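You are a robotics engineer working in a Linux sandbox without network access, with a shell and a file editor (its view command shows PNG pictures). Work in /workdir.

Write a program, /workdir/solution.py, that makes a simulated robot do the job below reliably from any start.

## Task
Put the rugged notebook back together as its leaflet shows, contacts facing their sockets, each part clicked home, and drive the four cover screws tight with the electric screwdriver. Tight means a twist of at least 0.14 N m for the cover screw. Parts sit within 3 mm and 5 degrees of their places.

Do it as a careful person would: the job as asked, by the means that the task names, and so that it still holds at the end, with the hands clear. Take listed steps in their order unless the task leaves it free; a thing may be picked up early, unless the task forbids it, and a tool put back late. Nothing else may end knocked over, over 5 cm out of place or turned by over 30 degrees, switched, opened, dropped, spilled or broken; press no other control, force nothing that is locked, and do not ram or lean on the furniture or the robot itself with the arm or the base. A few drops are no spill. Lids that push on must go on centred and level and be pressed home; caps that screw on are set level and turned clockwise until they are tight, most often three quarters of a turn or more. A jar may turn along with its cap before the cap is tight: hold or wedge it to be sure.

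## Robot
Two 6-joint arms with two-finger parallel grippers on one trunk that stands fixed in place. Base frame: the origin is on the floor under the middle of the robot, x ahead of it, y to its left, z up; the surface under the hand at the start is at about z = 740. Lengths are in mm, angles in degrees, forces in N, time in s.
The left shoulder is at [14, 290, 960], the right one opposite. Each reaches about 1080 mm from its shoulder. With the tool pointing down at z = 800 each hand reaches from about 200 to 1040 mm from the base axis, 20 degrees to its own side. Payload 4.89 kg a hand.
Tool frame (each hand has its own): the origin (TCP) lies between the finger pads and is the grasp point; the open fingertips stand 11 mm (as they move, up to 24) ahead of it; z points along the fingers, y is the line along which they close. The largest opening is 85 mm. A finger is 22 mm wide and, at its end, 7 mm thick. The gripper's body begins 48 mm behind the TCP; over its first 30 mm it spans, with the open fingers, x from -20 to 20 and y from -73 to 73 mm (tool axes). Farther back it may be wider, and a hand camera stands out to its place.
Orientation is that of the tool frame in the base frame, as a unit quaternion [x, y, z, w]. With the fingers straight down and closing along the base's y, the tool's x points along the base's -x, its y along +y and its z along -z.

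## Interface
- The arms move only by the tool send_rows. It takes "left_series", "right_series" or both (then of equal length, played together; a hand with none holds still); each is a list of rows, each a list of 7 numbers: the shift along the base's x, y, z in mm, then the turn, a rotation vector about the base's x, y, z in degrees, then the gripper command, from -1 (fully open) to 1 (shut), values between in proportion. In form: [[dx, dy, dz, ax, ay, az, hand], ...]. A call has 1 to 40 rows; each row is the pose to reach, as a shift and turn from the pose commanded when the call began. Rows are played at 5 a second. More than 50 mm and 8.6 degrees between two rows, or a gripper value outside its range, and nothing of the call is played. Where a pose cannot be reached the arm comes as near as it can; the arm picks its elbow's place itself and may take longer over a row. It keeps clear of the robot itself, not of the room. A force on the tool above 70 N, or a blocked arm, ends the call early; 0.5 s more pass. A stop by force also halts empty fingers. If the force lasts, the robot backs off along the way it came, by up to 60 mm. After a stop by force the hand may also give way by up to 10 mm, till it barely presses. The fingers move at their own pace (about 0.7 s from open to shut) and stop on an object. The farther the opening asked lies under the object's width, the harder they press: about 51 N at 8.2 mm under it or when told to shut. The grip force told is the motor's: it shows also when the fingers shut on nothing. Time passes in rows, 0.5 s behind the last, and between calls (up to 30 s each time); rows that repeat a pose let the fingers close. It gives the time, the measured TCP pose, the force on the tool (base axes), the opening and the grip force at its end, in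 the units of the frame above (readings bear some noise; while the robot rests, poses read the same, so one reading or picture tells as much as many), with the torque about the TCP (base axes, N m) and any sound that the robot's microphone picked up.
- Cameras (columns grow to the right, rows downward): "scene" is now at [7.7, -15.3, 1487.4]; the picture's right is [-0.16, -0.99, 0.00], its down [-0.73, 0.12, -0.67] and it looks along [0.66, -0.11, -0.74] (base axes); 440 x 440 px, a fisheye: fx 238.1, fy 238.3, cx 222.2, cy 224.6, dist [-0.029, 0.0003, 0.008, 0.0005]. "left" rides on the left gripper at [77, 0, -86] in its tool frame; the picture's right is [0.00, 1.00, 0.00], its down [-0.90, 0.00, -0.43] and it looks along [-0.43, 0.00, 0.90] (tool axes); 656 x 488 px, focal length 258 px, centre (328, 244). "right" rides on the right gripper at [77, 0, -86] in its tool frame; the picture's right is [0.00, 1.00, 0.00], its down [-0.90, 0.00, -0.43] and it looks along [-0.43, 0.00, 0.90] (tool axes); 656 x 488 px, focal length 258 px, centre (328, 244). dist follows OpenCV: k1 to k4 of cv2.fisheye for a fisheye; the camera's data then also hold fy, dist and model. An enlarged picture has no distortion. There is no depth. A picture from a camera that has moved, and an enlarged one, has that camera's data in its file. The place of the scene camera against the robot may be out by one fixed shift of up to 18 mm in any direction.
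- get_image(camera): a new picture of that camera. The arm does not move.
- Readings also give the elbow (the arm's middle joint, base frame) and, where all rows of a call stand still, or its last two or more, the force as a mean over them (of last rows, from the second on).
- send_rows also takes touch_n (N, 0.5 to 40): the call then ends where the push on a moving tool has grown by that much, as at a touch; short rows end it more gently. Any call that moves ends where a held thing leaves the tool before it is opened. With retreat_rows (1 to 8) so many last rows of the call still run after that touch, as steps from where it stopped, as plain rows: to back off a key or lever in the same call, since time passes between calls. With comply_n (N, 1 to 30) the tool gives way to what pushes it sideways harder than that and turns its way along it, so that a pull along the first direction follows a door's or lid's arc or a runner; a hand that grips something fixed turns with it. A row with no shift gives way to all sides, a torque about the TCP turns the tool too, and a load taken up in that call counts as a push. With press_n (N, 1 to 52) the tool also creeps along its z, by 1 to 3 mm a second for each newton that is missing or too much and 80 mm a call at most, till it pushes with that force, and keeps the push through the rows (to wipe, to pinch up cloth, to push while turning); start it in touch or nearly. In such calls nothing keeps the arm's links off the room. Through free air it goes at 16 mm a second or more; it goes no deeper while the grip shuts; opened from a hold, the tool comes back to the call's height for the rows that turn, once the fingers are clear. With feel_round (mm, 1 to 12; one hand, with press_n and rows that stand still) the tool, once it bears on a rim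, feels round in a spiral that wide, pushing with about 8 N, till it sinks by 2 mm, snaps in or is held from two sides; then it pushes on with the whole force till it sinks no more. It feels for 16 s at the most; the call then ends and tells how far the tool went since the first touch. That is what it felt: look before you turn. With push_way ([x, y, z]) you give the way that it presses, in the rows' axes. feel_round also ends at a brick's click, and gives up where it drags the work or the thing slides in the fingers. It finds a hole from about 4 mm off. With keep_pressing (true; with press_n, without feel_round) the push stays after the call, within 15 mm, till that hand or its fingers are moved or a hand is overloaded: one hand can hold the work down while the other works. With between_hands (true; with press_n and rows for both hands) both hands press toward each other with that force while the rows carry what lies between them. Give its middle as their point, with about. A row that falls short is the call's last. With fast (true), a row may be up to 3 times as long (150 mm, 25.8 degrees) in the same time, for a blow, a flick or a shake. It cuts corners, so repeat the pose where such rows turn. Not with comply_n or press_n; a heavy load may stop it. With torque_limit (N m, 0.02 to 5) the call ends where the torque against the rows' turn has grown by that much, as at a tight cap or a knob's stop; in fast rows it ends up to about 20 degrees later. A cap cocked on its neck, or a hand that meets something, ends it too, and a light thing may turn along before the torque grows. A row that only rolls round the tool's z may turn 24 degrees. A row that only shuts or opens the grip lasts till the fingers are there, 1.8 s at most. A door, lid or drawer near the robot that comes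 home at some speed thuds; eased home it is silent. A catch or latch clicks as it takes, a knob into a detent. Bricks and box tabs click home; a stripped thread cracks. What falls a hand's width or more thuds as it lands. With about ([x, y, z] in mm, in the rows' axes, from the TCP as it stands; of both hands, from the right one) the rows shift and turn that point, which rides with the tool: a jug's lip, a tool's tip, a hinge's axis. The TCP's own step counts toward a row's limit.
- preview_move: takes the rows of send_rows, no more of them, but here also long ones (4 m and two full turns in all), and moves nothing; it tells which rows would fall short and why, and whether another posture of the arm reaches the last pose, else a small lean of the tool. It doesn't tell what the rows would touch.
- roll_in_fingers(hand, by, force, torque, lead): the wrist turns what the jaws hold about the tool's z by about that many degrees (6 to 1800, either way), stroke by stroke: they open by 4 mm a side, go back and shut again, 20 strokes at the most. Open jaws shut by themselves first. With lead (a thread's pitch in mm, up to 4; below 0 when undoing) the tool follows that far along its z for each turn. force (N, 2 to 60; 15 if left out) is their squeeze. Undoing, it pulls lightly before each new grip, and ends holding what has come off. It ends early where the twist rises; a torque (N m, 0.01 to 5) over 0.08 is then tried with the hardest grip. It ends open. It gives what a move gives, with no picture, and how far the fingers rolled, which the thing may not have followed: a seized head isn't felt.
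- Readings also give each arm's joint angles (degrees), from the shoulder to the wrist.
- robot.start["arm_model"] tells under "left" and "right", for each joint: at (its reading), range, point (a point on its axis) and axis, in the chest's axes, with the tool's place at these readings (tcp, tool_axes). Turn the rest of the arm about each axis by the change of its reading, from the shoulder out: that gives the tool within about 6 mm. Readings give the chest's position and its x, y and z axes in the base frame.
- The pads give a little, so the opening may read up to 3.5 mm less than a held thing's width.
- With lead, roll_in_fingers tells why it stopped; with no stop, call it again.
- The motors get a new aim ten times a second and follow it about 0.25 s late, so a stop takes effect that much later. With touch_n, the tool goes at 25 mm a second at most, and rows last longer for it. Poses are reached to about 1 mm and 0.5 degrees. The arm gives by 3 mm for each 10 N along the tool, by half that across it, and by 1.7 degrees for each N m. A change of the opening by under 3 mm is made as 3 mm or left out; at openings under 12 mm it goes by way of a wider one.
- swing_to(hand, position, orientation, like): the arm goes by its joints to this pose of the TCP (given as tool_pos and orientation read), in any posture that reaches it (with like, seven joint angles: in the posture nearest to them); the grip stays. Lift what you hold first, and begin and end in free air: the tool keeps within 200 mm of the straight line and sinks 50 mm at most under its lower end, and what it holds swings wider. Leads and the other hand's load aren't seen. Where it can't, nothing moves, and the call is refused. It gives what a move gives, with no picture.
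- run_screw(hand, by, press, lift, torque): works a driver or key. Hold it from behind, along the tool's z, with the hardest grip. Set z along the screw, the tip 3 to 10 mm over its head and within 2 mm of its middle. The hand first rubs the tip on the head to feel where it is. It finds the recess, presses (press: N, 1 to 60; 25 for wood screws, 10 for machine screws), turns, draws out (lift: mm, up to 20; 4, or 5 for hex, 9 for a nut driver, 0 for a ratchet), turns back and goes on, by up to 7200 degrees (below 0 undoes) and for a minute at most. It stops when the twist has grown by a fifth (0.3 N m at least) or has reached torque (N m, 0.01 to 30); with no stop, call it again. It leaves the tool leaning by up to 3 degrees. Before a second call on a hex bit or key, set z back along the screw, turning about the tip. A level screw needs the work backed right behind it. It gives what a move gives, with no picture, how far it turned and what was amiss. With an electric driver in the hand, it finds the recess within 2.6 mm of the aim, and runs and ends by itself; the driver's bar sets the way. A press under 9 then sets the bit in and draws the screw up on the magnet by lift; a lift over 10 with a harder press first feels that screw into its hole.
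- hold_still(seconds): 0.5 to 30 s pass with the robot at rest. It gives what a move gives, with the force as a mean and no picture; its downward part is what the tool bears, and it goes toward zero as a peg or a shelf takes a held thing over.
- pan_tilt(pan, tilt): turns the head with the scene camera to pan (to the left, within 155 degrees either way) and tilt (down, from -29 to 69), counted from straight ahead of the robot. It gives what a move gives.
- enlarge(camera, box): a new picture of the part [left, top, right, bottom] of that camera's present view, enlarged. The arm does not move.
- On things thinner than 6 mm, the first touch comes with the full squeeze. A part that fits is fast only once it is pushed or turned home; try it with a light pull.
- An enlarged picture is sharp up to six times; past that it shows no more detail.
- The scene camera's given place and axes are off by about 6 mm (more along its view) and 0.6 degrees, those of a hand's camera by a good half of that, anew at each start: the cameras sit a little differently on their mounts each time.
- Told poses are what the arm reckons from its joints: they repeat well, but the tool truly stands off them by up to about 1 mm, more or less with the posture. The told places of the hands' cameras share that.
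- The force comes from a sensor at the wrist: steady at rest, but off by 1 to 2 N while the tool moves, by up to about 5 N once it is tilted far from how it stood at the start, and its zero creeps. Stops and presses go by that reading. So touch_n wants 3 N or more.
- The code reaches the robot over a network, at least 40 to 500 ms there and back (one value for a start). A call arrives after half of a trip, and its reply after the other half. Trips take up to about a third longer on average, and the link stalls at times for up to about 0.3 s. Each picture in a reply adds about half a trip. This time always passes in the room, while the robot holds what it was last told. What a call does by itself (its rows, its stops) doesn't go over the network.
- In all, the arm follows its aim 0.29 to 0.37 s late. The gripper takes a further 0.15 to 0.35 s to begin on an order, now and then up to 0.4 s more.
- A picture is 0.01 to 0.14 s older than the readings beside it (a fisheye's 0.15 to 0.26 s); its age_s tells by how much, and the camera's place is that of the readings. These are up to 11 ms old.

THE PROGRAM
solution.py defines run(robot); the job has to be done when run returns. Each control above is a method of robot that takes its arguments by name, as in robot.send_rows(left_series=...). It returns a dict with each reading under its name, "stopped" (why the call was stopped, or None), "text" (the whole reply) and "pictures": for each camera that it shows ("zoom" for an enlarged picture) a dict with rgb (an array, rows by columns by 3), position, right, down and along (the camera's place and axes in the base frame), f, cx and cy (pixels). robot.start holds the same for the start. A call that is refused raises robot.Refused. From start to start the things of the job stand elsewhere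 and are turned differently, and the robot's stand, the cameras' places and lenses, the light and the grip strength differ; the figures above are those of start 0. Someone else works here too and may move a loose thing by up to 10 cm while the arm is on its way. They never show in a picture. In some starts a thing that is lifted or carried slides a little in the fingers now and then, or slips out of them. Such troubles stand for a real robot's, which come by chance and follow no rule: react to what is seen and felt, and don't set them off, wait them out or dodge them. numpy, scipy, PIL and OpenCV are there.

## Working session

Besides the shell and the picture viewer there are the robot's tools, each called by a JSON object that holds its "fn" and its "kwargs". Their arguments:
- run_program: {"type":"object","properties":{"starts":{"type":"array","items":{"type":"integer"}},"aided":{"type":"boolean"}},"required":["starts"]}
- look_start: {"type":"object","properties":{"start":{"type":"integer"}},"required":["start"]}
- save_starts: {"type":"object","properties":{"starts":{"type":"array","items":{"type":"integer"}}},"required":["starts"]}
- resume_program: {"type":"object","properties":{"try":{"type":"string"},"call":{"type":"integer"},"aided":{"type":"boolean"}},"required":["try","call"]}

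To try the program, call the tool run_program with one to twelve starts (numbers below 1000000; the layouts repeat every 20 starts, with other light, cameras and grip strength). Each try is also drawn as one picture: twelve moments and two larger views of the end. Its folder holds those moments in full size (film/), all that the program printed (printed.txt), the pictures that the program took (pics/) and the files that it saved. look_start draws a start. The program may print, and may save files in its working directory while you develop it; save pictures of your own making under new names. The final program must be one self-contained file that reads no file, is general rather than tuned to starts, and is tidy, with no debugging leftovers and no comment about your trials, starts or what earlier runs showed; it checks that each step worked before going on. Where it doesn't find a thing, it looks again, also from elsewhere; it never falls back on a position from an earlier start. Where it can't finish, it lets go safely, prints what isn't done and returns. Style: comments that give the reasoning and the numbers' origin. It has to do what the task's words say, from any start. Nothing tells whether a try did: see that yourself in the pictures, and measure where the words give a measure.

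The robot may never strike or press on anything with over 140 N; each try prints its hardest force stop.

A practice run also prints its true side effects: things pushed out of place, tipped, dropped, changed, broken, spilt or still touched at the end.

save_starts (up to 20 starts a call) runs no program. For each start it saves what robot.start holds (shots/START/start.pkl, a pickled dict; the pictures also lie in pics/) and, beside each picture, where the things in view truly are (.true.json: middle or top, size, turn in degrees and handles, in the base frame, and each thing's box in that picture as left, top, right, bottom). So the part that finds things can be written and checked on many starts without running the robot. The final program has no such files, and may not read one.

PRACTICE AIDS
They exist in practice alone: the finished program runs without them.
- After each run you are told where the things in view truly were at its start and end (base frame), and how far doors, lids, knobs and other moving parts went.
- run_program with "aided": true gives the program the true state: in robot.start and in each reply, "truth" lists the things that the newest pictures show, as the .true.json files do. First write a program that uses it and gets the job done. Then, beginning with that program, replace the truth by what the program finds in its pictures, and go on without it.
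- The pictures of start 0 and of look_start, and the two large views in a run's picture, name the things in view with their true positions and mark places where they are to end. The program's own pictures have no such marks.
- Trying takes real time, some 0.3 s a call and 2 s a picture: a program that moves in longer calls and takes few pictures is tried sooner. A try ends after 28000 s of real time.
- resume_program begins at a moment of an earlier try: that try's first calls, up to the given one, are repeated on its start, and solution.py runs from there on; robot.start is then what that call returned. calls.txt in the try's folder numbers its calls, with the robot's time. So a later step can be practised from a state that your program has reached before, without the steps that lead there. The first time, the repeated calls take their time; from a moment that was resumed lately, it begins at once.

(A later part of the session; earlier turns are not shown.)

{"fn": "run_program", "kwargs": {"starts": [0,3,4,5,7,9,12,14,16,18], "aided": true}}

```text
start 0: the program ran to its end; ended at 442 s after 268 calls; force stops 0; side effects: none; picture: runs/031_start0/film.png
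truly, at the start (base frame, mm): short memory module middle [841.0, 93.0, 756.0], turned -94.0 degrees; tabbed hard disk middle [832.0, 223.0, 749.0], turned -82.0 degrees; flat battery pack middle [549.0, 237.0, 748.0], turned -91.0 degrees; modular optical drive middle [686.0, 190.0, 771.0], turned 160.0 degrees; vented base cover middle [641.0, -426.0, 747.0], turned -86.0 degrees; cover screw middle [850.0, -367.0, 752.0], turned -88.0 degrees; cover screw middle [851.0, -397.0, 752.0], turned -88.0 degrees; cover screw middle [852.0, -427.0, 752.0], turned -88.0 degrees; cover screw middle [853.0, -457.0, 752.0], turned -88.0 degrees; rugged notebook middle [690.0, -120.0, 765.0], turned -90.0 degrees; foam rib middle [841.0, 93.0, 747.0], turned -94.0 degrees; blue screw stand middle [851.0, -412.0, 745.0], turned -88.0 degrees; electric cross screwdriver middle [875.0, -170.0, 899.0], turned -88.0 degrees; cooler fan middle [640.0, 405.0, 748.0], turned -90.0 degrees; boot stick middle [570.0, 460.0, 767.0], turned -90.0 degrees; heat sink middle [780.0, 405.0, 760.0], turned -90.0 degrees
truly, at the end (base frame, mm): short memory module middle [638.0, -141.0, 766.0], turned -90.0 degrees; tabbed hard disk middle [639.0, -229.0, 767.0], turned -90.0 degrees; flat battery pack middle [745.0, -200.0, 766.0], turned -90.0 degrees; modular optical drive middle [691.0, -26.0, 772.0], turned 180.0 degrees; vented base cover middle [690.0, -185.0, 786.0], turned -90.0 degrees; cover screw middle [850.0, -367.0, 752.0], turned -88.0 degrees; cover screw middle [851.0, -397.0, 752.0], turned -88.0 degrees; cover screw middle [852.0, -427.0, 752.0], turned -88.0 degrees; cover screw middle [853.0, -457.0, 752.0], turned -88.0 degrees; boot stick middle [570.0, 460.0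, 767.0], turned -90.0 degrees; processor middle [580.0, 560.0, 755.0], turned -90.0 degrees; processor rest middle [580.0, 560.0, 746.0], turned -90.0 degrees; stick holder middle [570.0, 460.0, 747.0], turned -90.0 degrees; thumb nut middle [650.0, 555.0, 755.0], turned -90.0 degrees; thumb nut middle [650.0, 500.0, 755.0], turned -90.0 degrees; cooler fan middle [640.0, 405.0, 748.0], turned -90.0 degrees
truly, parts that move: way bar (green end pushed in: it drives in; red: o slides from -5 (shut) to 5 (open) mm: 5 at the start, 5 to 5 on the way, 5 at the end; electric cross screwdriver shaft turns from 0 (shut) to 360 (open) degrees: 0 at the start, 0 to 0 on the way, 0 at the end
fitting the battery: it no longer lies where it was seen
fitting the base cover: it did not click
fitting the base cover: it slipped out of the fingers
fitting the base cover: it did not click
fitting the base cover: it did not click
fitting the base cover: it did not click
fitting the base cover: it did not click
Not done: fitting the base cover; setting screw 1 in its hole; setting screw 2 in its hole; setting screw 3 in its hole; setting screw 4 in its hole; driving the screws and putting the screwdriver back

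start 3: the program ran to its end; ended at 82 s after 80 calls; force stops 0; side effects: none; picture: runs/031_start3/film.png
truly, at the start (base frame, mm): short memory module middle [691.0, 83.0, 756.0], turned -108.0 degrees; tabbed hard disk middle [667.0, 307.0, 749.0], turned -165.0 degrees; flat battery pack middle [371.0, 268.0, 748.0], turned 63.0 degrees; modular optical drive middle [505.0, 232.0, 771.0], turned 180.0 degrees; vented base cover middle [448.0, -401.0, 747.0], turned -13.0 degrees; cover screw middle [716.0, -270.0, 752.0], turned -124.0 degrees; cover screw middle [699.0, -295.0, 752.0], turned -124.0 degrees; cover screw middle [682.0, -320.0, 752.0], turned -124.0 degrees; cover screw middle [665.0, -345.0, 752.0], turned -124.0 degrees; electric cross screwdriver middle [682.0, -81.0, 899.0], turned -94.0 degrees; way bar (green end pushed in: it drives in; red: o middle [677.0, -81.0, 848.0], slid to 5.0 (shut -5.0, open 5.0); foam rib middle [691.0, 83.0, 747.0], turned -108.0 degrees; rugged notebook middle [490.0, -70.0, 765.0], turned -90.0 degrees; electric cross screwdriver shaft middle [682.0, -81.0, 795.0], turned to 0.0 degrees (shut 0.0, open 360.0); blue screw stand middle [690.0, -308.0, 745.0], turned -124.0 degrees; tool block middle [683.0, -81.0, 775.0], turned -94.0 degrees
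truly, at the end (base frame, mm): short memory module middle [691.0, 83.0, 756.0], turned -108.0 degrees; tabbed hard disk middle [667.0, 307.0, 749.0], turned -165.0 degrees; flat battery pack middle [371.0, 268.0, 748.0], turned 63.0 degrees; modular optical drive middle [505.0, 232.0, 771.0], turned 180.0 degrees; vented base cover middle [448.0, -401.0, 747.0], turned -13.0 degrees; cover screw middle [716.0, -270.0, 752.0], turned -124.0 degrees; cover screw middle [699.0, -295.0, 752.0], turned -124.0 degrees; cover screw middle [682.0, -320.0, 752.0], turned -124.0 degrees; cover screw middle [665.0, -345.0, 752.0], turned -124.0 degrees; boot stick middle [370.0, 510.0, 767.0], turned -90.0 degrees; processor middle [380.0, 610.0, 755.0], turned -90.0 degrees; stick holder middle [370.0, 510.0, 747.0], turned -90.0 degrees; processor rest middle [380.0, 610.0, 746.0], turned -90.0 degrees; cooler fan middle [440.0, 455.0, 748.0], turned -90.0 degrees; long memory module middle [580.0, 572.0, 765.0], turned -90.0 degrees; long memory module middle [580.0, 546.0, 765.0], turned -90.0 degrees
truly, parts that move: way bar (green end pushed in: it drives in; red: o slides from -5 (shut) to 5 (open) mm: 5 at the start, 5 to 5 on the way, 5 at the end; electric cross screwdriver shaft turns from 0 (shut) to 360 (open) degrees: 0 at the start, 0 to 0 on the way, 0 at the end
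finding the notebook and the screwdriver: the notebook is not where it seemed to be
finding the notebook and the screwdriver: the notebook is not where it seemed to be
finding the notebook and the screwdriver: the notebook is not where it seemed to be
finding the notebook and the screwdriver: the notebook is not where it seemed to be
finding the notebook and the screwdriver: the notebook is not where it seemed to be
finding the notebook and the screwdriver: the notebook is not where it seemed to be
Not done: finding the notebook and the screwdriver; fitting the memory module; fitting the hard disk; fitting the battery; fitting the optical drive; fitting the base cover; setting screw 1 in its hole; setting screw 2 in its hole; setting screw 3 in its hole; setting screw 4 in its hole; driving the screws and putting the screwdriver back

start 4: the program ran to its end; ended at 577 s after 267 calls; force stops 0; side effects: none; picture: runs/031_start4/film.png
truly, at the start (base frame, mm): short memory module middle [848.0, 222.0, 756.0], turned -73.0 degrees; tabbed hard disk middle [763.0, 394.0, 749.0], turned -176.0 degrees; flat battery pack middle [584.0, 313.0, 748.0], turned -95.0 degrees; modular optical drive middle [710.0, 252.0, 771.0], turned 178.0 degrees; vented base cover middle [653.0, -355.0, 747.0], turned -25.0 degrees; cover screw middle [871.0, -246.0, 752.0], turned -99.0 degrees; cover screw middle [866.0, -275.0, 752.0], turned -99.0 degrees; electric cross screwdriver middle [884.0, -36.0, 899.0], turned -70.0 degrees; blue screw stand middle [873.0, -231.0, 745.0], turned -99.0 degrees; way bar (green end pushed in: it drives in; red: o middle [879.0, -38.0, 848.0], slid to 5.0 (shut -5.0, open 5.0); cooler fan middle [640.0,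 505.0, 748.0], turned -90.0 degrees; boot stick middle [570.0, 560.0, 767.0], turned -90.0 degrees; electric cross screwdriver shaft middle [884.0, -36.0, 795.0], turned to 0.0 degrees (shut 0.0, open 360.0); rugged notebook middle [690.0, -20.0, 765.0], turned -90.0 degrees; foam rib middle [848.0, 222.0, 747.0], turned -73.0 degrees; tool block middle [884.0, -36.0, 775.0], turned -70.0 degrees
truly, at the end (base frame, mm): short memory module middle [638.0, -28.0, 766.0], turned -90.0 degrees; tabbed hard disk middle [640.0, -116.0, 767.0], turned -90.0 degrees; flat battery pack middle [746.0, -86.0, 766.0], turned -90.0 degrees; modular optical drive middle [691.0, 88.0, 772.0], turned 180.0 degrees; vented base cover middle [690.0, -85.0, 784.0], turned -90.0 degrees; cover screw middle [591.0, -168.0, 776.0], turned -105.0 degrees; cover screw middle [788.0, -2.0, 776.0], turned -102.0 degrees; boot stick middle [570.0, 560.0, 767.0], turned -90.0 degrees; stick holder middle [570.0, 560.0, 747.0], turned -90.0 degrees; processor middle [580.0, 660.0, 755.0], turned -90.0 degrees; processor rest middle [580.0, 660.0, 746.0], turned -90.0 degrees; thumb nut middle [650.0, 600.0, 755.0], turned -90.0 degrees; cooler fan middle [640.0, 505.0, 748.0], turned -90.0 degrees; thumb nut middle [650.0, 655.0, 755.0], turned -90.0 degrees
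truly, parts that move: way bar (green end pushed in: it drives in; red: o slides from -5 (shut) to 5 (open) mm: 5 at the start, 5 to 5 on the way, 5 at the end; electric cross screwdriver shaft turns from 0 (shut) to 360 (open) degrees: 0 at the start, -8842.3 to 0 on the way, -8842.3 at the end
The notebook is back together.

start 5: the program ran to its end; ended at 93 s after 80 calls; force stops 0; side effects: none; picture: runs/031_start5/film.png
truly, at the start (base frame, mm): short memory module middle [799.0, 294.0, 756.0], turned -104.0 degrees; tabbed hard disk middle [806.0, 483.0, 749.0], turned -121.0 degrees; flat battery pack middle [525.0, 382.0, 748.0], turned -99.0 degrees; modular optical drive middle [653.0, 370.0, 771.0], turned -177.0 degrees; vented base cover middle [564.0, -231.0, 747.0], turned 177.0 degrees; cover screw middle [896.0, -105.0, 752.0], turned -90.0 degrees; cover screw middle [896.0, -135.0, 752.0], turned -90.0 degrees; foam block middle [653.0, 372.0, 749.0], turned -87.0 degrees; foam rib middle [799.0, 294.0, 747.0], turned -104.0 degrees; rugged notebook middle [640.0, 80.0, 765.0], turned -90.0 degrees; electric cross screwdriver middle [836.0, 46.0, 899.0], turned -82.0 degrees; way bar (green end pushed in: it drives in; red: o middle [831.0, 45.0, 848.0], slid to 5.0 (shut -5.0, open 5.0); leaflet middle [982.0, 358.0, 873.0], turned -92.0 degrees; heat sink middle [730.0, 605.0, 760.0], turned -90.0 degrees; cooler fan middle [590.0, 605.0, 748.0], turned -90.0 degrees; electric cross screwdriver shaft middle [836.0, 46.0, 795.0], turned to 0.0 degrees (shut 0.0, open 360.0)
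truly, at the end (base frame, mm): short memory module middle [799.0, 294.0, 756.0], turned -104.0 degrees; tabbed hard disk middle [806.0, 483.0, 749.0], turned -121.0 degrees; flat battery pack middle [525.0, 382.0, 748.0], turned -99.0 degrees; modular optical drive middle [653.0, 370.0, 771.0], turned -177.0 degrees; vented base cover middle [564.0, -231.0, 747.0], turned 177.0 degrees; cover screw middle [896.0, -105.0, 752.0], turned -90.0 degrees; cover screw middle [896.0, -135.0, 752.0], turned -90.0 degrees; stick holder middle [520.0, 660.0, 747.0], turned -90.0 degrees; cooler fan middle [590.0, 605.0, 748.0], turned -90.0 degrees; thumb nut middle [600.0, 700.0, 755.0], turned -90.0 degrees; processor middle [530.0, 760.0, 755.0], turned -90.0 degrees; processor rest middle [530.0, 760.0, 746.0], turned -90.0 degrees; heat sink middle [730.0, 605.0, 760.0], turned -90.0 degrees; long memory module middle [730.0, 696.0, 765.0], turned -90.0 degrees; yellow power lead middle [740.0, -505.0, 743.0]; long memory module middle [730.0, 722.0, 765.0], turned -90.0 degrees
truly, parts that move: way bar (green end pushed in: it drives in; red: o slides from -5 (shut) to 5 (open) mm: 5 at the start, 5 to 5 on the way, 5 at the end; electric cross screwdriver shaft turns from 0 (shut) to 360 (open) degrees: 0 at the start, 0 to 0 on the way, 0 at the end
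finding the notebook and the screwdriver: the notebook is not where it seemed to be
finding the notebook and the screwdriver: the notebook is not where it seemed to be
finding the notebook and the screwdriver: the notebook is not where it seemed to be
finding the notebook and the screwdriver: the notebook is not where it seemed to be
finding the notebook and the screwdriver: the notebook is not where it seemed to be
finding the notebook and the screwdriver: the notebook is not where it seemed to be
Not done: finding the notebook and the screwdriver; fitting the memory module; fitting the hard disk; fitting the battery; fitting the optical drive; fitting the base cover; setting screw 1 in its hole; setting screw 2 in its hole; setting screw 3 in its hole; setting screw 4 in its hole; driving the screws and putting the screwdriver back

start 7: the program ran to its end; ended at 548 s after 267 calls; force stops 0; side effects: none; picture: runs/031_start7/film.png
truly, at the start (base frame, mm): short memory module middle [673.0, 323.0, 756.0], turned -70.0 degrees; tabbed hard disk middle [642.0, 462.0, 749.0], turned -97.0 degrees; flat battery pack middle [381.0, 441.0, 748.0], turned 89.0 degrees; modular optical drive middle [498.0, 405.0, 771.0], turned -173.0 degrees; vented base cover middle [442.0, -250.0, 747.0], turned -12.0 degrees; cover screw middle [670.0, -97.0, 752.0], turned -105.0 degrees; cover screw middle [662.0, -126.0, 752.0], turned -105.0 degrees; cover screw middle [654.0, -155.0, 752.0], turned -105.0 degrees; cover screw middle [647.0, -184.0, 752.0], turned -105.0 degrees; foam rib middle [673.0, 323.0, 747.0], turned -70.0 degrees; leaflet middle [834.0, 267.0, 873.0], turned -91.0 degrees; blue screw stand middle [658.0, -140.0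, 745.0], turned -105.0 degrees; electric cross screwdriver middle [674.0, 103.0, 899.0], turned -90.0 degrees; heat sink middle [580.0, 605.0, 760.0], turned -90.0 degrees; way bar (green end pushed in: it drives in; red: o middle [670.0, 103.0, 848.0], slid to 5.0 (shut -5.0, open 5.0); rugged notebook middle [490.0, 80.0, 765.0], turned -90.0 degrees
truly, at the end (base frame, mm): short memory module middle [438.0, 72.0, 766.0], turned -90.0 degrees; tabbed hard disk middle [440.0, -16.0, 767.0], turned -90.0 degrees; modular optical drive middle [491.0, 188.0, 772.0], turned 180.0 degrees; vented base cover middle [490.0, 15.0, 784.0], turned -90.0 degrees; cover screw middle [588.0, -68.0, 776.0], turned -106.0 degrees; boot stick middle [370.0, 660.0, 767.0], turned -90.0 degrees; cooler fan middle [440.0, 605.0, 748.0], turned -90.0 degrees; stick holder middle [370.0, 660.0, 747.0], turned -90.0 degrees; heat sink middle [580.0, 605.0, 760.0], turned -90.0 degrees; foam block middle [498.0, 408.0, 749.0], turned -83.0 degrees; long memory module middle [580.0, 696.0, 765.0], turned -90.0 degrees; yellow power lead middle [590.0, -505.0, 743.0]; long memory module middle [580.0, 722.0, 765.0], turned -90.0 degrees; long memory module middle [580.0, 748.0, 765.0], turned -90.0 degrees; memory holder middle [580.0, 735.0, 746.0], turned -90.0 degrees; long memory module middle [580.0, 774.0, 765.0], turned -90.0 degrees
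truly, parts that move: way bar (green end pushed in: it drives in; red: o slides from -5 (shut) to 5 (open) mm: 5 at the start, 5 to 5 on the way, 5 at the end; electric cross screwdriver shaft turns from 0 (shut) to 360 (open) degrees: 0 at the start, -8767.4 to 0 on the way, -8767.4 at the end
The notebook is back together.

start 9: the program ran to its end; ended at 609 s after 281 calls; force stops 0; side effects: none; picture: runs/031_start9/film.png
truly, at the start (base frame, mm): short memory module middle [638.0, 264.0, 756.0], turned -84.0 degrees; tabbed hard disk middle [655.0, 392.0, 749.0], turned 158.0 degrees; flat battery pack middle [355.0, 248.0, 748.0], turned 77.0 degrees; modular optical drive middle [507.0, 296.0, 771.0], turned 179.0 degrees; vented base cover middle [461.0, -319.0, 747.0], turned -80.0 degrees; cover screw middle [656.0, -263.0, 752.0], turned -72.0 degrees; cover screw middle [665.0, -291.0, 752.0], turned -72.0 degrees; cover screw middle [674.0, -320.0, 752.0], turned -72.0 degrees; cover screw middle [683.0, -348.0, 752.0], turned -72.0 degrees; electric cross screwdriver middle [681.0, -140.0, 899.0], turned -60.0 degrees; way bar (green end pushed in: it drives in; red: o middle [677.0, -142.0, 848.0], slid to 5.0 (shut -5.0, open 5.0); blue screw stand middle [669.0, -305.0, 745.0], turned -72.0 degrees; electric cross screwdriver shaft middle [681.0, -139.0, 795.0], turned to 0.0 degrees (shut 0.0, open 360.0); tool block middle [682.0, -139.0, 775.0], turned -60.0 degrees; rugged notebook middle [490.0, -20.0, 765.0], turned -90.0 degrees; foam rib middle [638.0, 264.0, 747.0], turned -84.0 degrees
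truly, at the end (base frame, mm): short memory module middle [438.0, -28.0, 766.0], turned -90.0 degrees; tabbed hard disk middle [439.0, -116.0, 767.0], turned -90.0 degrees; flat battery pack middle [545.0, -86.0, 766.0], turned -90.0 degrees; modular optical drive middle [491.0, 88.0, 772.0], turned 180.0 degrees; vented base cover middle [489.0, -85.0, 784.0], turned -90.0 degrees; cover screw middle [588.0, -2.0, 776.0], turned -72.0 degrees; cover screw middle [391.0, -167.0, 776.0], turned -89.0 degrees; cover screw middle [392.0, -1.0, 776.0], turned -88.0 degrees; cover screw middle [587.0, -168.0, 776.0], turned -89.0 degrees; boot stick middle [370.0, 560.0, 767.0], turned -90.0 degrees; thumb nut middle [450.0, 600.0, 755.0], turned -90.0 degrees; cooler fan middle [440.0, 505.0, 748.0], turned -90.0 degrees; stick holder middle [370.0, 560.0, 747.0], turned -90.0 degrees; processor middle [380.0, 660.0, 755.0], turned -90.0 degrees; long memory module middle [580.0, 596.0, 765.0], turned -90.0 degrees; processor rest middle [380.0, 660.0, 746.0], turned -90.0 degrees
truly, parts that move: way bar (green end pushed in: it drives in; red: o slides from -5 (shut) to 5 (open) mm: 5 at the start, 5 to 5 on the way, 5 at the end; electric cross screwdriver shaft turns from 0 (shut) to 360 (open) degrees: 0 at the start, -8916.2 to 0 on the way, -8916.2 at the end
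fitting the battery: it no longer lies where it was seen
The notebook is back together.

start 12: the program ran to its end; ended at 603 s after 275 calls; force stops 0; side effects: none; picture: runs/031_start12/film.png
truly, at the start (base frame, mm): short memory module middle [832.0, 208.0, 756.0], turned -97.0 degrees; tabbed hard disk middle [845.0, 306.0, 749.0], turned -92.0 degrees; flat battery pack middle [587.0, 380.0, 748.0], turned -93.0 degrees; modular optical drive middle [704.0, 271.0, 771.0], turned -176.0 degrees; vented base cover middle [655.0, -326.0, 747.0], turned -82.0 degrees; foam block middle [703.0, 274.0, 749.0], turned -86.0 degrees; rugged notebook middle [690.0, -20.0, 765.0], turned -90.0 degrees; electric cross screwdriver middle [909.0, -97.0, 899.0], turned -97.0 degrees; way bar (green end pushed in: it drives in; red: o middle [904.0, -97.0, 848.0], slid to 5.0 (shut -5.0, open 5.0); foam rib middle [832.0, 208.0, 747.0], turned -97.0 degrees; electric cross screwdriver shaft middle [909.0, -97.0, 795.0], turned to 0.0 degrees (shut 0.0, open 360.0); tool block middle [910.0, -97.0, 775.0], turned -97.0 degrees
truly, at the end (base frame, mm): short memory module middle [638.0, -28.0, 766.0], turned -90.0 degrees; tabbed hard disk middle [640.0, -116.0, 767.0], turned -90.0 degrees; flat battery pack middle [746.0, -86.0, 766.0], turned -90.0 degrees; modular optical drive middle [691.0, 88.0, 772.0], turned -180.0 degrees; vented base cover middle [690.0, -85.0, 784.0], turned -90.0 degrees; cover screw middle [592.0, -168.0, 776.0], turned -95.0 degrees; boot stick middle [570.0, 560.0, 767.0], turned -90.0 degrees; stick holder middle [570.0, 560.0, 747.0], turned -90.0 degrees; processor middle [580.0, 660.0, 755.0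], turned -90.0 degrees; processor rest middle [580.0, 660.0, 746.0], turned -90.0 degrees; thumb nut middle [650.0, 600.0, 755.0], turned -90.0 degrees; cooler fan middle [640.0, 505.0, 748.0], turned -90.0 degrees; thumb nut middle [650.0, 655.0, 755.0], turned -90.0 degrees
truly, parts that move: way bar (green end pushed in: it drives in; red: o slides from -5 (shut) to 5 (open) mm: 5 at the start, 5 to 5 on the way, 5 at the end; electric cross screwdriver shaft turns from 0 (shut) to 360 (open) degrees: 0 at the start, -8743.2 to 0 on the way, -8743.2 at the end
The notebook is back together.

start 14: the program ran to its end; ended at 629 s after 276 calls; force stops 0; side effects: none; picture: runs/031_start14/film.png
truly, at the start (base frame, mm): short memory module middle [770.0, 257.0, 756.0], turned -69.0 degrees; tabbed hard disk middle [780.0, 415.0, 749.0], turned 148.0 degrees; flat battery pack middle [488.0, 333.0, 748.0], turned 85.0 degrees; modular optical drive middle [605.0, 382.0, 771.0], turned 180.0 degrees; vented base cover middle [556.0, -225.0, 747.0], turned -93.0 degrees; cover screw middle [768.0, -150.0, 752.0], turned -59.0 degrees; cover screw middle [783.0, -175.0, 752.0], turned -59.0 degrees; cover screw middle [798.0, -201.0, 752.0], turned -59.0 degrees; cover screw middle [814.0, -227.0, 752.0], turned -59.0 degrees; electric cross screwdriver middle [773.0, -14.0, 899.0], turned -83.0 degrees; rugged notebook middle [590.0, 80.0, 765.0], turned -90.0 degrees; way bar (green end pushed in: it drives in; red: o middle [769.0, -15.0, 848.0], slid to 5.0 (shut -5.0, open 5.0); foam rib middle [770.0, 257.0, 747.0], turned -69.0 degrees; foam block middle [605.0, 385.0, 749.0], turned -90.0 degrees; electric cross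 screwdriver shaft middle [774.0, -14.0, 795.0], turned to 0.0 degrees (shut 0.0, open 360.0); tool block middle [774.0, -14.0, 775.0], turned -83.0 degrees
truly, at the end (base frame, mm): short memory module middle [538.0, 71.0, 766.0], turned -90.0 degrees; tabbed hard disk middle [540.0, -17.0, 767.0], turned -90.0 degrees; flat battery pack middle [646.0, 14.0, 766.0], turned -90.0 degrees; modular optical drive middle [591.0, 187.0, 772.0], turned -180.0 degrees; vented base cover middle [590.0, 15.0, 784.0], turned -90.0 degrees; cover screw middle [688.0, 98.0, 776.0], turned -59.0 degrees; cover screw middle [688.0, -68.0, 776.0], turned -58.0 degrees; cover screw middle [492.0, 97.0, 776.0], turned -57.0 degrees; cover screw middle [492.0, -69.0, 776.0], turned -58.0 degrees; stick holder middle [470.0, 660.0, 747.0], turned -90.0 degrees; cooler fan middle [540.0, 605.0, 748.0], turned -90.0 degrees; thumb nut middle [550.0, 700.0, 755.0], turned -90.0 degrees; processor middle [480.0, 760.0, 755.0], turned -90.0 degrees; processor rest middle [480.0, 760.0, 746.0], turned -90.0 degrees; heat sink middle [680.0, 605.0, 760.0], turned -90.0 degrees; foam block middle [605.0, 385.0, 749.0], turned -90.0 degrees
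truly, parts that move: way bar (green end pushed in: it drives in; red: o slides from -5 (shut) to 5 (open) mm: 5 at the start, 5 to 5 on the way, 5 at the end; electric cross screwdriver shaft turns from 0 (shut) to 360 (open) degrees: 0 at the start, -8705.2 to 0 on the way, -8705.2 at the end
The notebook is back together.

start 16: the program ran to its end; ended at 544 s after 279 calls; force stops 0; side effects: none; picture: runs/031_start16/film.png
truly, at the start (base frame, mm): short memory module middle [820.0, 288.0, 756.0], turned -84.0 degrees; tabbed hard disk middle [803.0, 445.0, 749.0], turned 39.0 degrees; flat battery pack middle [517.0, 369.0, 748.0], turned 76.0 degrees; modular optical drive middle [652.0, 347.0, 771.0], turned 172.0 degrees; vented base cover middle [611.0, -254.0, 747.0], turned -105.0 degrees; cover screw middle [813.0, -139.0, 752.0], turned -81.0 degrees; cover screw middle [818.0, -169.0, 752.0], turned -81.0 degrees; cover screw middle [823.0, -198.0, 752.0], turned -81.0 degrees; cover screw middle [827.0, -228.0, 752.0], turned -81.0 degrees; foam block middle [652.0, 350.0, 749.0], turned -98.0 degrees; rugged notebook middle [640.0, 80.0, 765.0], turned -90.0 degrees; foam rib middle [820.0, 288.0, 747.0], turned -84.0 degrees; electric cross screwdriver middle [852.0, -20.0, 899.0], turned -71.0 degrees; blue screw stand middle [820.0, -183.0, 745.0], turned -81.0 degrees; way bar (green end pushed in: it drives in; red: o middle [847.0, -22.0, 848.0], slid to 5.0 (shut -5.0, open 5.0); leaflet middle [996.0, 342.0, 873.0], turned -96.0 degrees
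truly, at the end (base frame, mm): short memory module middle [588.0, 60.0, 766.0], turned -90.0 degrees; tabbed hard disk middle [590.0, -28.0, 767.0], turned -90.0 degrees; flat battery pack middle [696.0, 2.0, 766.0], turned -90.0 degrees; modular optical drive middle [641.0, 176.0, 772.0], turned -180.0 degrees; vented base cover middle [641.0, 15.0, 786.0], turned -90.0 degrees; cover screw middle [813.0, -139.0, 752.0], turned -81.0 degrees; cover screw middle [818.0, -169.0, 752.0], turned -81.0 degrees; cover screw middle [823.0, -198.0, 752.0], turned -81.0 degrees; cover screw middle [827.0, -228.0, 752.0], turned -81.0 degrees; boot stick middle [520.0, 660.0, 767.0], turned -90.0 degrees; stick holder middle [520.0, 660.0, 747.0], turned -90.0 degrees; cooler fan middle [590.0, 605.0, 748.0], turned -90.0 degrees; thumb nut middle [600.0, 700.0, 755.0], turned -90.0 degrees; processor middle [530.0, 760.0, 755.0], turned -90.0 degrees; processor rest middle [530.0, 760.0, 746.0], turned -90.0 degrees; thumb nut middle [600.0, 755.0, 755.0], turned -90.0 degrees
truly, parts that move: way bar (green end pushed in: it drives in; red: o slides from -5 (shut) to 5 (open) mm: 5 at the start, 5 to 5 on the way, 5 at the end; electric cross screwdriver shaft turns from 0 (shut) to 360 (open) degrees: 0 at the start, 0 to 0 on the way, 0 at the end
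fitting the base cover: it did not click
fitting the base cover: it did not click
fitting the base cover: it did not click
fitting the base cover: it did not click
fitting the base cover: it did not click
fitting the base cover: it did not click
Not done: fitting the base cover; setting screw 1 in its hole; setting screw 2 in its hole; setting screw 3 in its hole; setting screw 4 in its hole; driving the screws and putting the screwdriver back

start 18: the program ran to its end; ended at 557 s after 274 calls; force stops 0; side effects: none; picture: runs/031_start18/film.png
truly, at the start (base frame, mm): short memory module middle [887.0, 90.0, 756.0], turned -97.0 degrees; tabbed hard disk middle [863.0, -39.0, 749.0], turned 92.0 degrees; flat battery pack middle [568.0, 158.0, 748.0], turned -74.0 degrees; modular optical drive middle [706.0, 149.0, 771.0], turned 174.0 degrees; vented base cover middle [689.0, -432.0, 747.0], turned -177.0 degrees; cover screw middle [878.0, -336.0, 752.0], turned -90.0 degrees; cover screw middle [878.0, -366.0, 752.0], turned -90.0 degrees; cover screw middle [877.0, -396.0, 752.0], turned -90.0 degrees; cover screw middle [877.0, -426.0, 752.0], turned -90.0 degrees; foam block middle [707.0, 152.0, 749.0], turned -96.0 degrees; cooler fan middle [640.0, 405.0, 748.0], turned -90.0 degrees; heat sink middle [780.0, 405.0, 760.0], turned -90.0 degrees; foam rib middle [887.0, 90.0, 747.0], turned -97.0 degrees; rugged notebook middle [690.0, -120.0, 765.0], turned -90.0 degrees; boot stick middle [570.0, 460.0, 767.0], turned -90.0 degrees; stick holder middle [570.0, 460.0, 747.0], turned -90.0 degrees
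truly, at the end (base frame, mm): short memory module middle [638.0, -128.0, 766.0], turned -90.0 degrees; tabbed hard disk middle [640.0, -216.0, 767.0], turned -90.0 degrees; flat battery pack middle [746.0, -186.0, 766.0], turned -90.0 degrees; modular optical drive middle [691.0, -13.0, 772.0], turned 180.0 degrees; vented base cover middle [690.0, -185.0, 784.0], turned -90.0 degrees; cover screw middle [788.0, -268.0, 776.0], turned -91.0 degrees; cover screw middle [592.0, -102.0, 776.0], turned -106.0 degrees; cover screw middle [592.0, -268.0, 776.0], turned -90.0 degrees; cover screw middle [788.0, -102.0, 776.0], turned -109.0 degrees; boot stick middle [570.0, 460.0, 767.0], turned -90.0 degrees; processor middle [580.0, 560.0, 755.0], turned -90.0 degrees; processor rest middle [580.0, 560.0, 746.0], turned -90.0 degrees; stick holder middle [570.0, 460.0, 747.0], turned -90.0 degrees; thumb nut middle [650.0, 555.0, 755.0], turned -90.0 degrees; thumb nut middle [650.0, 500.0, 755.0], turned -90.0 degrees; cooler fan middle [640.0, 405.0, 748.0], turned -90.0 degrees
truly, parts that move: way bar (green end pushed in: it drives in; red: o slides from -5 (shut) to 5 (open) mm: 5 at the start, 5 to 5 on the way, 5 at the end; electric cross screwdriver shaft turns from 0 (shut) to 360 (open) degrees: 0 at the start, -8827.6 to 0 on the way, -8827.6 at the end
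The notebook is back together.
```

```bash
cd /workdir; wc -l dev/src/*.py; cat dev/src/a_geom.py dev/src/b_vision.py
```

```text
   68 dev/src/a_geom.py
  241 dev/src/b_vision.py
   94 dev/src/c_models.py
  173 dev/src/d_arm.py
  242 dev/src/e_bench.py
  272 dev/src/f_job.py
 1090 total
import itertools

import cv2
import numpy as np
from scipy.optimize import least_squares
from scipy.spatial.transform import Rotation

# ----------------------------------------------------------------------------------------------
# Rigid poses, as 4 x 4 matrices (mm, degrees)
# ----------------------------------------------------------------------------------------------

inv = np.linalg.inv
norm = np.linalg.norm


def pose(position=(0, 0, 0), turn=(0, 0, 0)):
    """The pose at `position`, turned by the rotation vector `turn`."""
    result = np.eye(4)
    result[:3, :3] = cv2.Rodrigues(np.radians(np.asarray(turn, float)))[0]
    result[:3, 3] = position
    return result


def shift(x=0.0, y=0.0, z=0.0):
    return pose((x, y, z))


def spin(degrees):
    return pose(turn=(0, 0, degrees))


def moved_to(frame, position):
    result = frame.copy()
    result[:3, 3] = position
    return result


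def apply(frame, points):
    return np.asarray(points, float) @ frame[:3, :3].T + frame[:3, 3]


def rotation_vector(frame):
    return Rotation.from_matrix(frame[:3, :3]).as_rotvec(degrees=True)


def lean_and_yaw(frame):
    """Splits a turn into a yaw about the vertical and then a lean about a level axis."""
    up = frame[:3, 2]
    axis = np.cross((0, 0, 1), up)
    lean = axis / max(norm(axis), 1e-9) * np.degrees(np.arctan2(norm(axis), up[2]))
    level = pose(turn=-lean) @ frame
    return lean, np.degrees(np.arctan2(level[1, 0], level[0, 0]))


def tilt_of(frame):
    return norm(lean_and_yaw(frame)[0])


def yaw_of(frame):
    return lean_and_yaw(frame)[1]


def wrap(degrees, period=360.0):
    return (degrees + period / 2) % period - period / 2


def unit(vector):
    return vector / np.maximum(norm(vector, axis=-1, keepdims=True), 1e-9)


# ----------------------------------------------------------------------------------------------
# Seeing: every thing is a set of edges, found coarsely in a view from above and then fitted
# ----------------------------------------------------------------------------------------------

# An edge is told by the colour difference across it (weights of red, green and blue), which
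# holds up under any light far better than the colours themselves.
LIGHT, DARK, EITHER, YELLOW, BLUE, GREEN = range(6)
TONES = np.array([[1 / 3, 1 / 3, 1 / 3], [-1 / 3, -1 / 3, -1 / 3], [1 / 3, 1 / 3, 1 / 3],
                  [0.5, 0.5, -1], [-0.75, -0.25, 1], [-1, 1, 0]], np.float32)
BLACK_LEVEL = 25.0    # added to the brightness that a step is divided by, so that grain in shadows counts little
FAINTEST = 0.06       # the least relative step that counts as an edge


# When an edge shows, as bounds on the cosine between its outward direction and the way to the camera.
# A block's outline is its top edge on the far side and its foot on the near side; a round wall's
# outline is where the view grazes it.
ALWAYS, FAR_SIDE, NEAR_SIDE, GRAZED = (-2, 2), (-2, 0), (0, 2), (-0.13, 0.13)


def line(start, end, tone, outward, pitch=3.0, shows=ALWAYS):
    """Edge points as rows: place, direction along the edge, direction out of the patch, tone, when it shows."""
    start, end = np.asarray(start, float), np.asarray(end, float)
    count = max(2, int(round(norm(end - start) / pitch)))
    share = (np.arange(count)[:, None] + 0.5) / count
    rest = np.concatenate([unit(end - start), outward, [tone], shows])
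    return np.hstack([start + share * (end - start), np.tile(rest, (count, 1))])


def rectangle(x0, x1, y0, y1, z, tone, pitch=3.0, shows=ALWAYS):
    return np.vstack([line((x0, y0, z), (x1, y0, z), tone, (0, -1, 0), pitch, shows),
                      line((x0, y1, z), (x1, y1, z), tone, (0, 1, 0), pitch, shows),
                      line((x0, y0, z), (x0, y1, z), tone, (-1, 0, 0), pitch, shows),
                      line((x1, y0, z), (x1, y1, z), tone, (1, 0, 0), pitch, shows)])


def block(x0, x1, y0, y1, foot, top, tone, pitch=3.0):
    return np.vstack([rectangle(x0, x1, y0, y1, top, tone, pitch, FAR_SIDE),
                      rectangle(x0, x1, y0, y1, foot, tone, pitch, NEAR_SIDE)])


def disc(x, y, z, radius, tone, count=16, shows=ALWAYS):
    angle = np.arange(count) * 2 * np.pi / count
    out = np.column_stack([np.cos(angle), np.sin(angle), np.zeros(count)])
    return np.hstack([(x, y, z) + radius * out, np.cross((0, 0, 1), out), out, np.tile([tone, *shows], (count, 1))])


def rod(start, end, radius, tone, pitch, first=(1, 0, 0), second=(0, 1, 0), angles=range(0, 360, 15)):
    """The outline of a round wall about a line, over the angles from the direction `first` toward `second`."""
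    outs = [np.cos(a) * np.array(first) + np.sin(a) * np.array(second) for a in np.radians(angles)]
    return np.vstack([line(start + radius * out, end + radius * out, tone, out, pitch, GRAZED) for out in outs])


def rounded_block(low, high, radius, tone, pitch):
    """The outline of a block with opposite corners `low` and `high` whose twelve edges are rounded."""
    middle, half, axes = np.add(low, high) / 2, np.subtract(high, low) / 2 - radius, np.eye(3)
    parts = []
    for k in range(3):
        for first, second in itertools.product((axes[k - 1], -axes[k - 1]), (axes[k - 2], -axes[k - 2])):
            centre, along = middle + (first + second) * half, axes[k] * half
            parts.append(rod(centre - along, centre + along, radius, tone, pitch, first, second, range(0, 91, 15)))
    return np.vstack(parts)


def placed(edges, frame):
    turn = frame[:3, :3].T
    return np.hstack([apply(frame, edges[:, :3]), edges[:, 3:6] @ turn, edges[:, 6:9] @ turn, edges[:, 9:]])


def showing(edges, eye):
    """Which of the edge points show from the place `eye`."""
    sight = eye - edges[:, :3]
    sight -= edges[:, 3:6] * np.sum(sight * edges[:, 3:6], axis=1, keepdims=True)
    cosine = np.sum(edges[:, 6:9] * unit(sight), axis=1)
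    return (cosine >= edges[:, 10]) & (cosine <= edges[:, 11])


class View:
    """A picture with its camera's pose; `mount` corrects the told pose in the camera's frame, `offset` in the base's."""

    def __init__(self, picture, mount=np.eye(4), offset=(0, 0, 0)):
        self.image = cv2.GaussianBlur(np.asarray(picture["rgb"], np.float32), (0, 0), 0.7)
        axes = np.array([picture["right"], picture["down"], picture["along"]], float).T
        self.told = pose(np.add(picture["position"], offset))
        self.told[:3, :3] = Rotation.from_matrix(axes).as_matrix()
        self.camera = self.told @ mount
        self.focal = picture["f"]
        self.centre = np.array([picture["cx"], picture["cy"]]) - 0.5    # pixel centres count from 0

    def pixels(self, local):
        return self.centre + self.focal * local[..., :2] / np.maximum(local[..., 2:], 1.0)

    def project(self, points):
        return self.pixels(apply(inv(self.camera), points))

    def inside(self, pixels, margin=3):
        height, width = self.image.shape[:2]
        return np.all((pixels >= margin) & (pixels <= (width - 1 - margin, height - 1 - margin)), axis=-1)

    def sample(self, pixels):
        pixels = pixels.astype(np.float32)
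        return cv2.remap(self.image, pixels[..., 0], pixels[..., 1], cv2.INTER_LINEAR,
                         borderMode=cv2.BORDER_REPLICATE)

    def on_level(self, pixels, z):
        """Where the rays through these pixels meet the level plane at height z."""
        pixels = np.asarray(pixels, float)
        rays = np.concatenate([(pixels - self.centre) / self.focal, np.ones(pixels.shape[:-1] + (1,))], -1)
        rays = rays @ self.camera[:3, :3].T
        return self.camera[:3, 3] + rays * (z - self.camera[2, 3]) / np.minimum(rays[..., 2:], -1e-3)

    def from_above(self, middle, half, z, grain):
        """The square round `middle` on the level z, redrawn with rows along x and columns along y."""
        steps = np.arange(-round(half / grain), round(half / grain) + 1) * grain
        x, y = np.meshgrid(middle[0] + steps, middle[1] + steps, indexing="ij")
        pixels = self.project(np.dstack([x, y, np.full(x.shape, z)]))
        size = grain * self.focal / norm(self.camera[:3, 3] - (middle[0], middle[1], z))
        smooth = cv2.GaussianBlur(self.image, (0, 0), max(0.3, 0.4 * size))    # against aliasing
        drawn = cv2.remap(smooth, *np.moveaxis(pixels.astype(np.float32), -1, 0), cv2.INTER_LINEAR,
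                          borderMode=cv2.BORDER_REPLICATE)
        return drawn, self.inside(pixels), np.dstack([x, y])


def candidates(view, edges, middle, half, z, grain, yaws, keep=6):
    """The level poses, on the height z and within `half` of `middle`, whose edges best meet the picture's."""
    level = np.median(edges[:, 2])
    eye = view.camera[:3, 3] - (middle[0], middle[1], z)
    pad = int(np.ceil((norm(edges[:, :2], axis=1).max() + np.ptp(edges[:, 2])) / grain)) + 1
    drawn, seen, ground = view.from_above(middle, half + pad * grain, z + level, grain)
    brightness = cv2.blur(drawn.mean(2), (5, 5)) + BLACK_LEVEL
    directions, answers = 24, {}
    for tone in set(edges[:, 9].astype(int)):
        channel = drawn @ TONES[tone]
        fall = -np.dstack([cv2.Sobel(channel, cv2.CV_32F, 0, 1), cv2.Sobel(channel, cv2.CV_32F, 1, 0)]) / 4
        steepness = norm(fall, axis=2) / brightness
        strength, fall = seen * steepness / (steepness + 2 * FAINTEST), unit(fall)
        for k in range(directions):
            angle = 2 * np.pi * k / directions
            match = fall @ np.float32([np.cos(angle), np.sin(angle)])
            match = np.abs(match) if tone == EITHER else np.maximum(match, 0)
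            answers[tone, k] = cv2.GaussianBlur(np.float32(strength * match ** 4), (3, 3), 0)
    size = drawn.shape[0] - 2 * pad
    found = []
    for yaw in yaws:
        turned = placed(edges, spin(yaw))
        turned = turned[showing(turned, eye)]
        turned = turned[np.linspace(0, len(turned) - 1, min(len(turned), 140)).astype(int)]
        # Points above or below the drawn level appear shifted along the line of sight.
        flat = eye[:2] + (turned[:, :2] - eye[:2]) * (eye[2] - level) / (eye[2] - turned[:, 2:3])
        cells = np.clip(np.round(flat / grain).astype(int) + pad, 0, 2 * pad)
        ways = np.round(np.arctan2(turned[:, 7], turned[:, 6]) / (2 * np.pi) * directions).astype(int) % directions
        total = np.zeros((size, size), np.float32)
        for (row, column), way, tone in zip(cells, ways, turned[:, 9].astype(int)):
            total += answers[tone, way][row:row + size, column:column + size]
        for _ in range(min(keep, 4)):
            _, best, _, (column, row) = cv2.minMaxLoc(total)
            found.append((best / len(turned), *ground[row + pad, column + pad], yaw))
            cv2.circle(total, (column, row), 4, 0, -1)
    chosen = []
    for _, x, y, yaw in sorted(found, reverse=True):
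        if all(np.hypot(x - a, y - b) > 4 * grain or abs(wrap(yaw - c)) > 20 for a, b, c in chosen):
            chosen.append((x, y, yaw))
            if len(chosen) == keep:
                break
    return [pose((x, y, z), (0, 0, yaw)) for x, y, yaw in chosen]


def nearest_edges(view, local, reach):
    """For edge points given in the camera's frame: where the picture's edge is, within `reach` mm.

    Returns its pixel, the direction across it, the mm that a pixel spans there, whether the point
    is in the picture and whether an edge was met.
    """
    at = view.pixels(local[:, :3])
    along = unit(view.pixels(local[:, :3] + local[:, 3:6]) - at)
    across = along[:, ::-1] * (1, -1)
    across *= np.sign(np.sum(across * (view.pixels(local[:, :3] + local[:, 6:9]) - at), axis=1))[:, None]
    scale = np.maximum(local[:, 2], 1.0) / view.focal
    span = np.maximum(reach / scale, 2.0)    # never less than two pixels
    half = int(min(np.ceil(np.median(span)), 40)) + 2
    offsets = np.arange(-half, half + 1)
    ladder = at[:, None] + offsets[None, :, None] * across[:, None]
    profile = sum(view.sample(ladder + side * along[:, None]) for side in (-1.2, 0, 1.2)) / 3
    tones = local[:, 9].astype(int)
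    channel = np.einsum("nkc,nc->nk", profile, TONES[tones])
    fall = channel[:, :-2] - channel[:, 2:]
    fall[tones == EITHER] = np.abs(fall[tones == EITHER])
    strength = fall / (cv2.blur(profile.mean(2), (7, 1))[:, 1:-1] + BLACK_LEVEL)
    before, peak, after = fall[:, :-2], fall[:, 1:-1], fall[:, 2:]
    strength, offsets = strength[:, 1:-1], offsets[2:-2]
    merit = np.where((peak >= before) & (peak > after) & (strength > FAINTEST),
                     strength / (strength + 0.3) * np.exp(-(offsets / span[:, None]) ** 2), 0)
    rows, best = np.arange(len(at)), merit.argmax(1)
    before, peak, after = before[rows, best], peak[rows, best], after[rows, best]
    offset = offsets[best] + 0.5 * (before - after) / np.minimum(before - 2 * peak + after, -1e-6)
    visible = view.inside(at) & (local[:, 2] > 20) & showing(local, np.zeros(3))
    met = visible & (merit[rows, best] > 0)
    return at + np.where(met, offset, 0)[:, None] * across, across, scale, visible, met


class Fit:
    """A fitted pose. `score` is the share of the edge points in view that lie on an edge, `seen` the share in view."""

    def __init__(self, frame, score, seen):
        self.pose, self.position, self.score, self.seen = frame, frame[:3, 3], score, seen
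        self.merit = score * min(1.0, seen / 0.7)    # a scrap at the picture's border proves little


def fit(views, edges, guess, slack, reach=3.0):
    """Fits the edges to the pictures, starting from the pose `guess` and looking `reach` mm to either side.

    `slack` is how far the guess may be expected to be off: x, y, z in mm and three turns in
    degrees, in the thing's own frame.
    """
    slack, change = np.asarray(slack, float), np.zeros(6)
    to_cameras = [inv(view.camera) @ guess for view in views]

    def misses(values):
        points = apply(pose(values[:3], values[3:]), edges[:, :3])
        return np.concatenate([np.sum((view.pixels(apply(frame, points)) - at) * across, axis=1) * scale
                               for view, frame, (at, across, scale, _, _) in zip(views, to_cameras, found)])

    for stage in np.geomspace(reach, 0.5, 4 + 2 * int(reach > 2) + 2 * int(reach > 5)):
        local = [placed(edges, frame @ pose(change[:3], change[3:])) for frame in to_cameras]
        found = [nearest_edges(view, points, stage) for view, points in zip(views, local)]
        scale, visible, met = (np.concatenate([each[k] for each in found]) for k in (2, 3, 4))
        miss = misses(change)
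        slope = np.column_stack([(misses(change + 0.01 * step) - miss) / 0.01 for step in np.eye(6)])
        step = np.zeros(6)
        for width in (1.0, 0.7, 0.5, 0.4):
            weight = met / (1 + ((miss + slope @ step) / np.maximum(width * stage, 0.6 * scale)) ** 2) ** 2
            # Neighbouring points share their errors, so a picture counts as 30 points good to 0.2 mm.
            weight *= 30 * len(views) / max(met.sum(), 30) / max(0.2, 0.2 * stage) ** 2
            step = -np.linalg.solve(slope.T @ (slope * weight[:, None]) + np.diag(slack ** -2),
                                    slope.T @ (weight * miss) + change / slack ** 2)
        change += step
    on_edge = met & (np.abs(misses(change)) < np.maximum(0.45, 0.8 * scale))
    turned_to_camera = sum(showing(points, np.zeros(3)).sum() for points in local)
    return Fit(guess @ pose(change[:3], change[3:]), on_edge.sum() / max(visible.sum(), 1),
               visible.sum() / max(turned_to_camera, 1))
```

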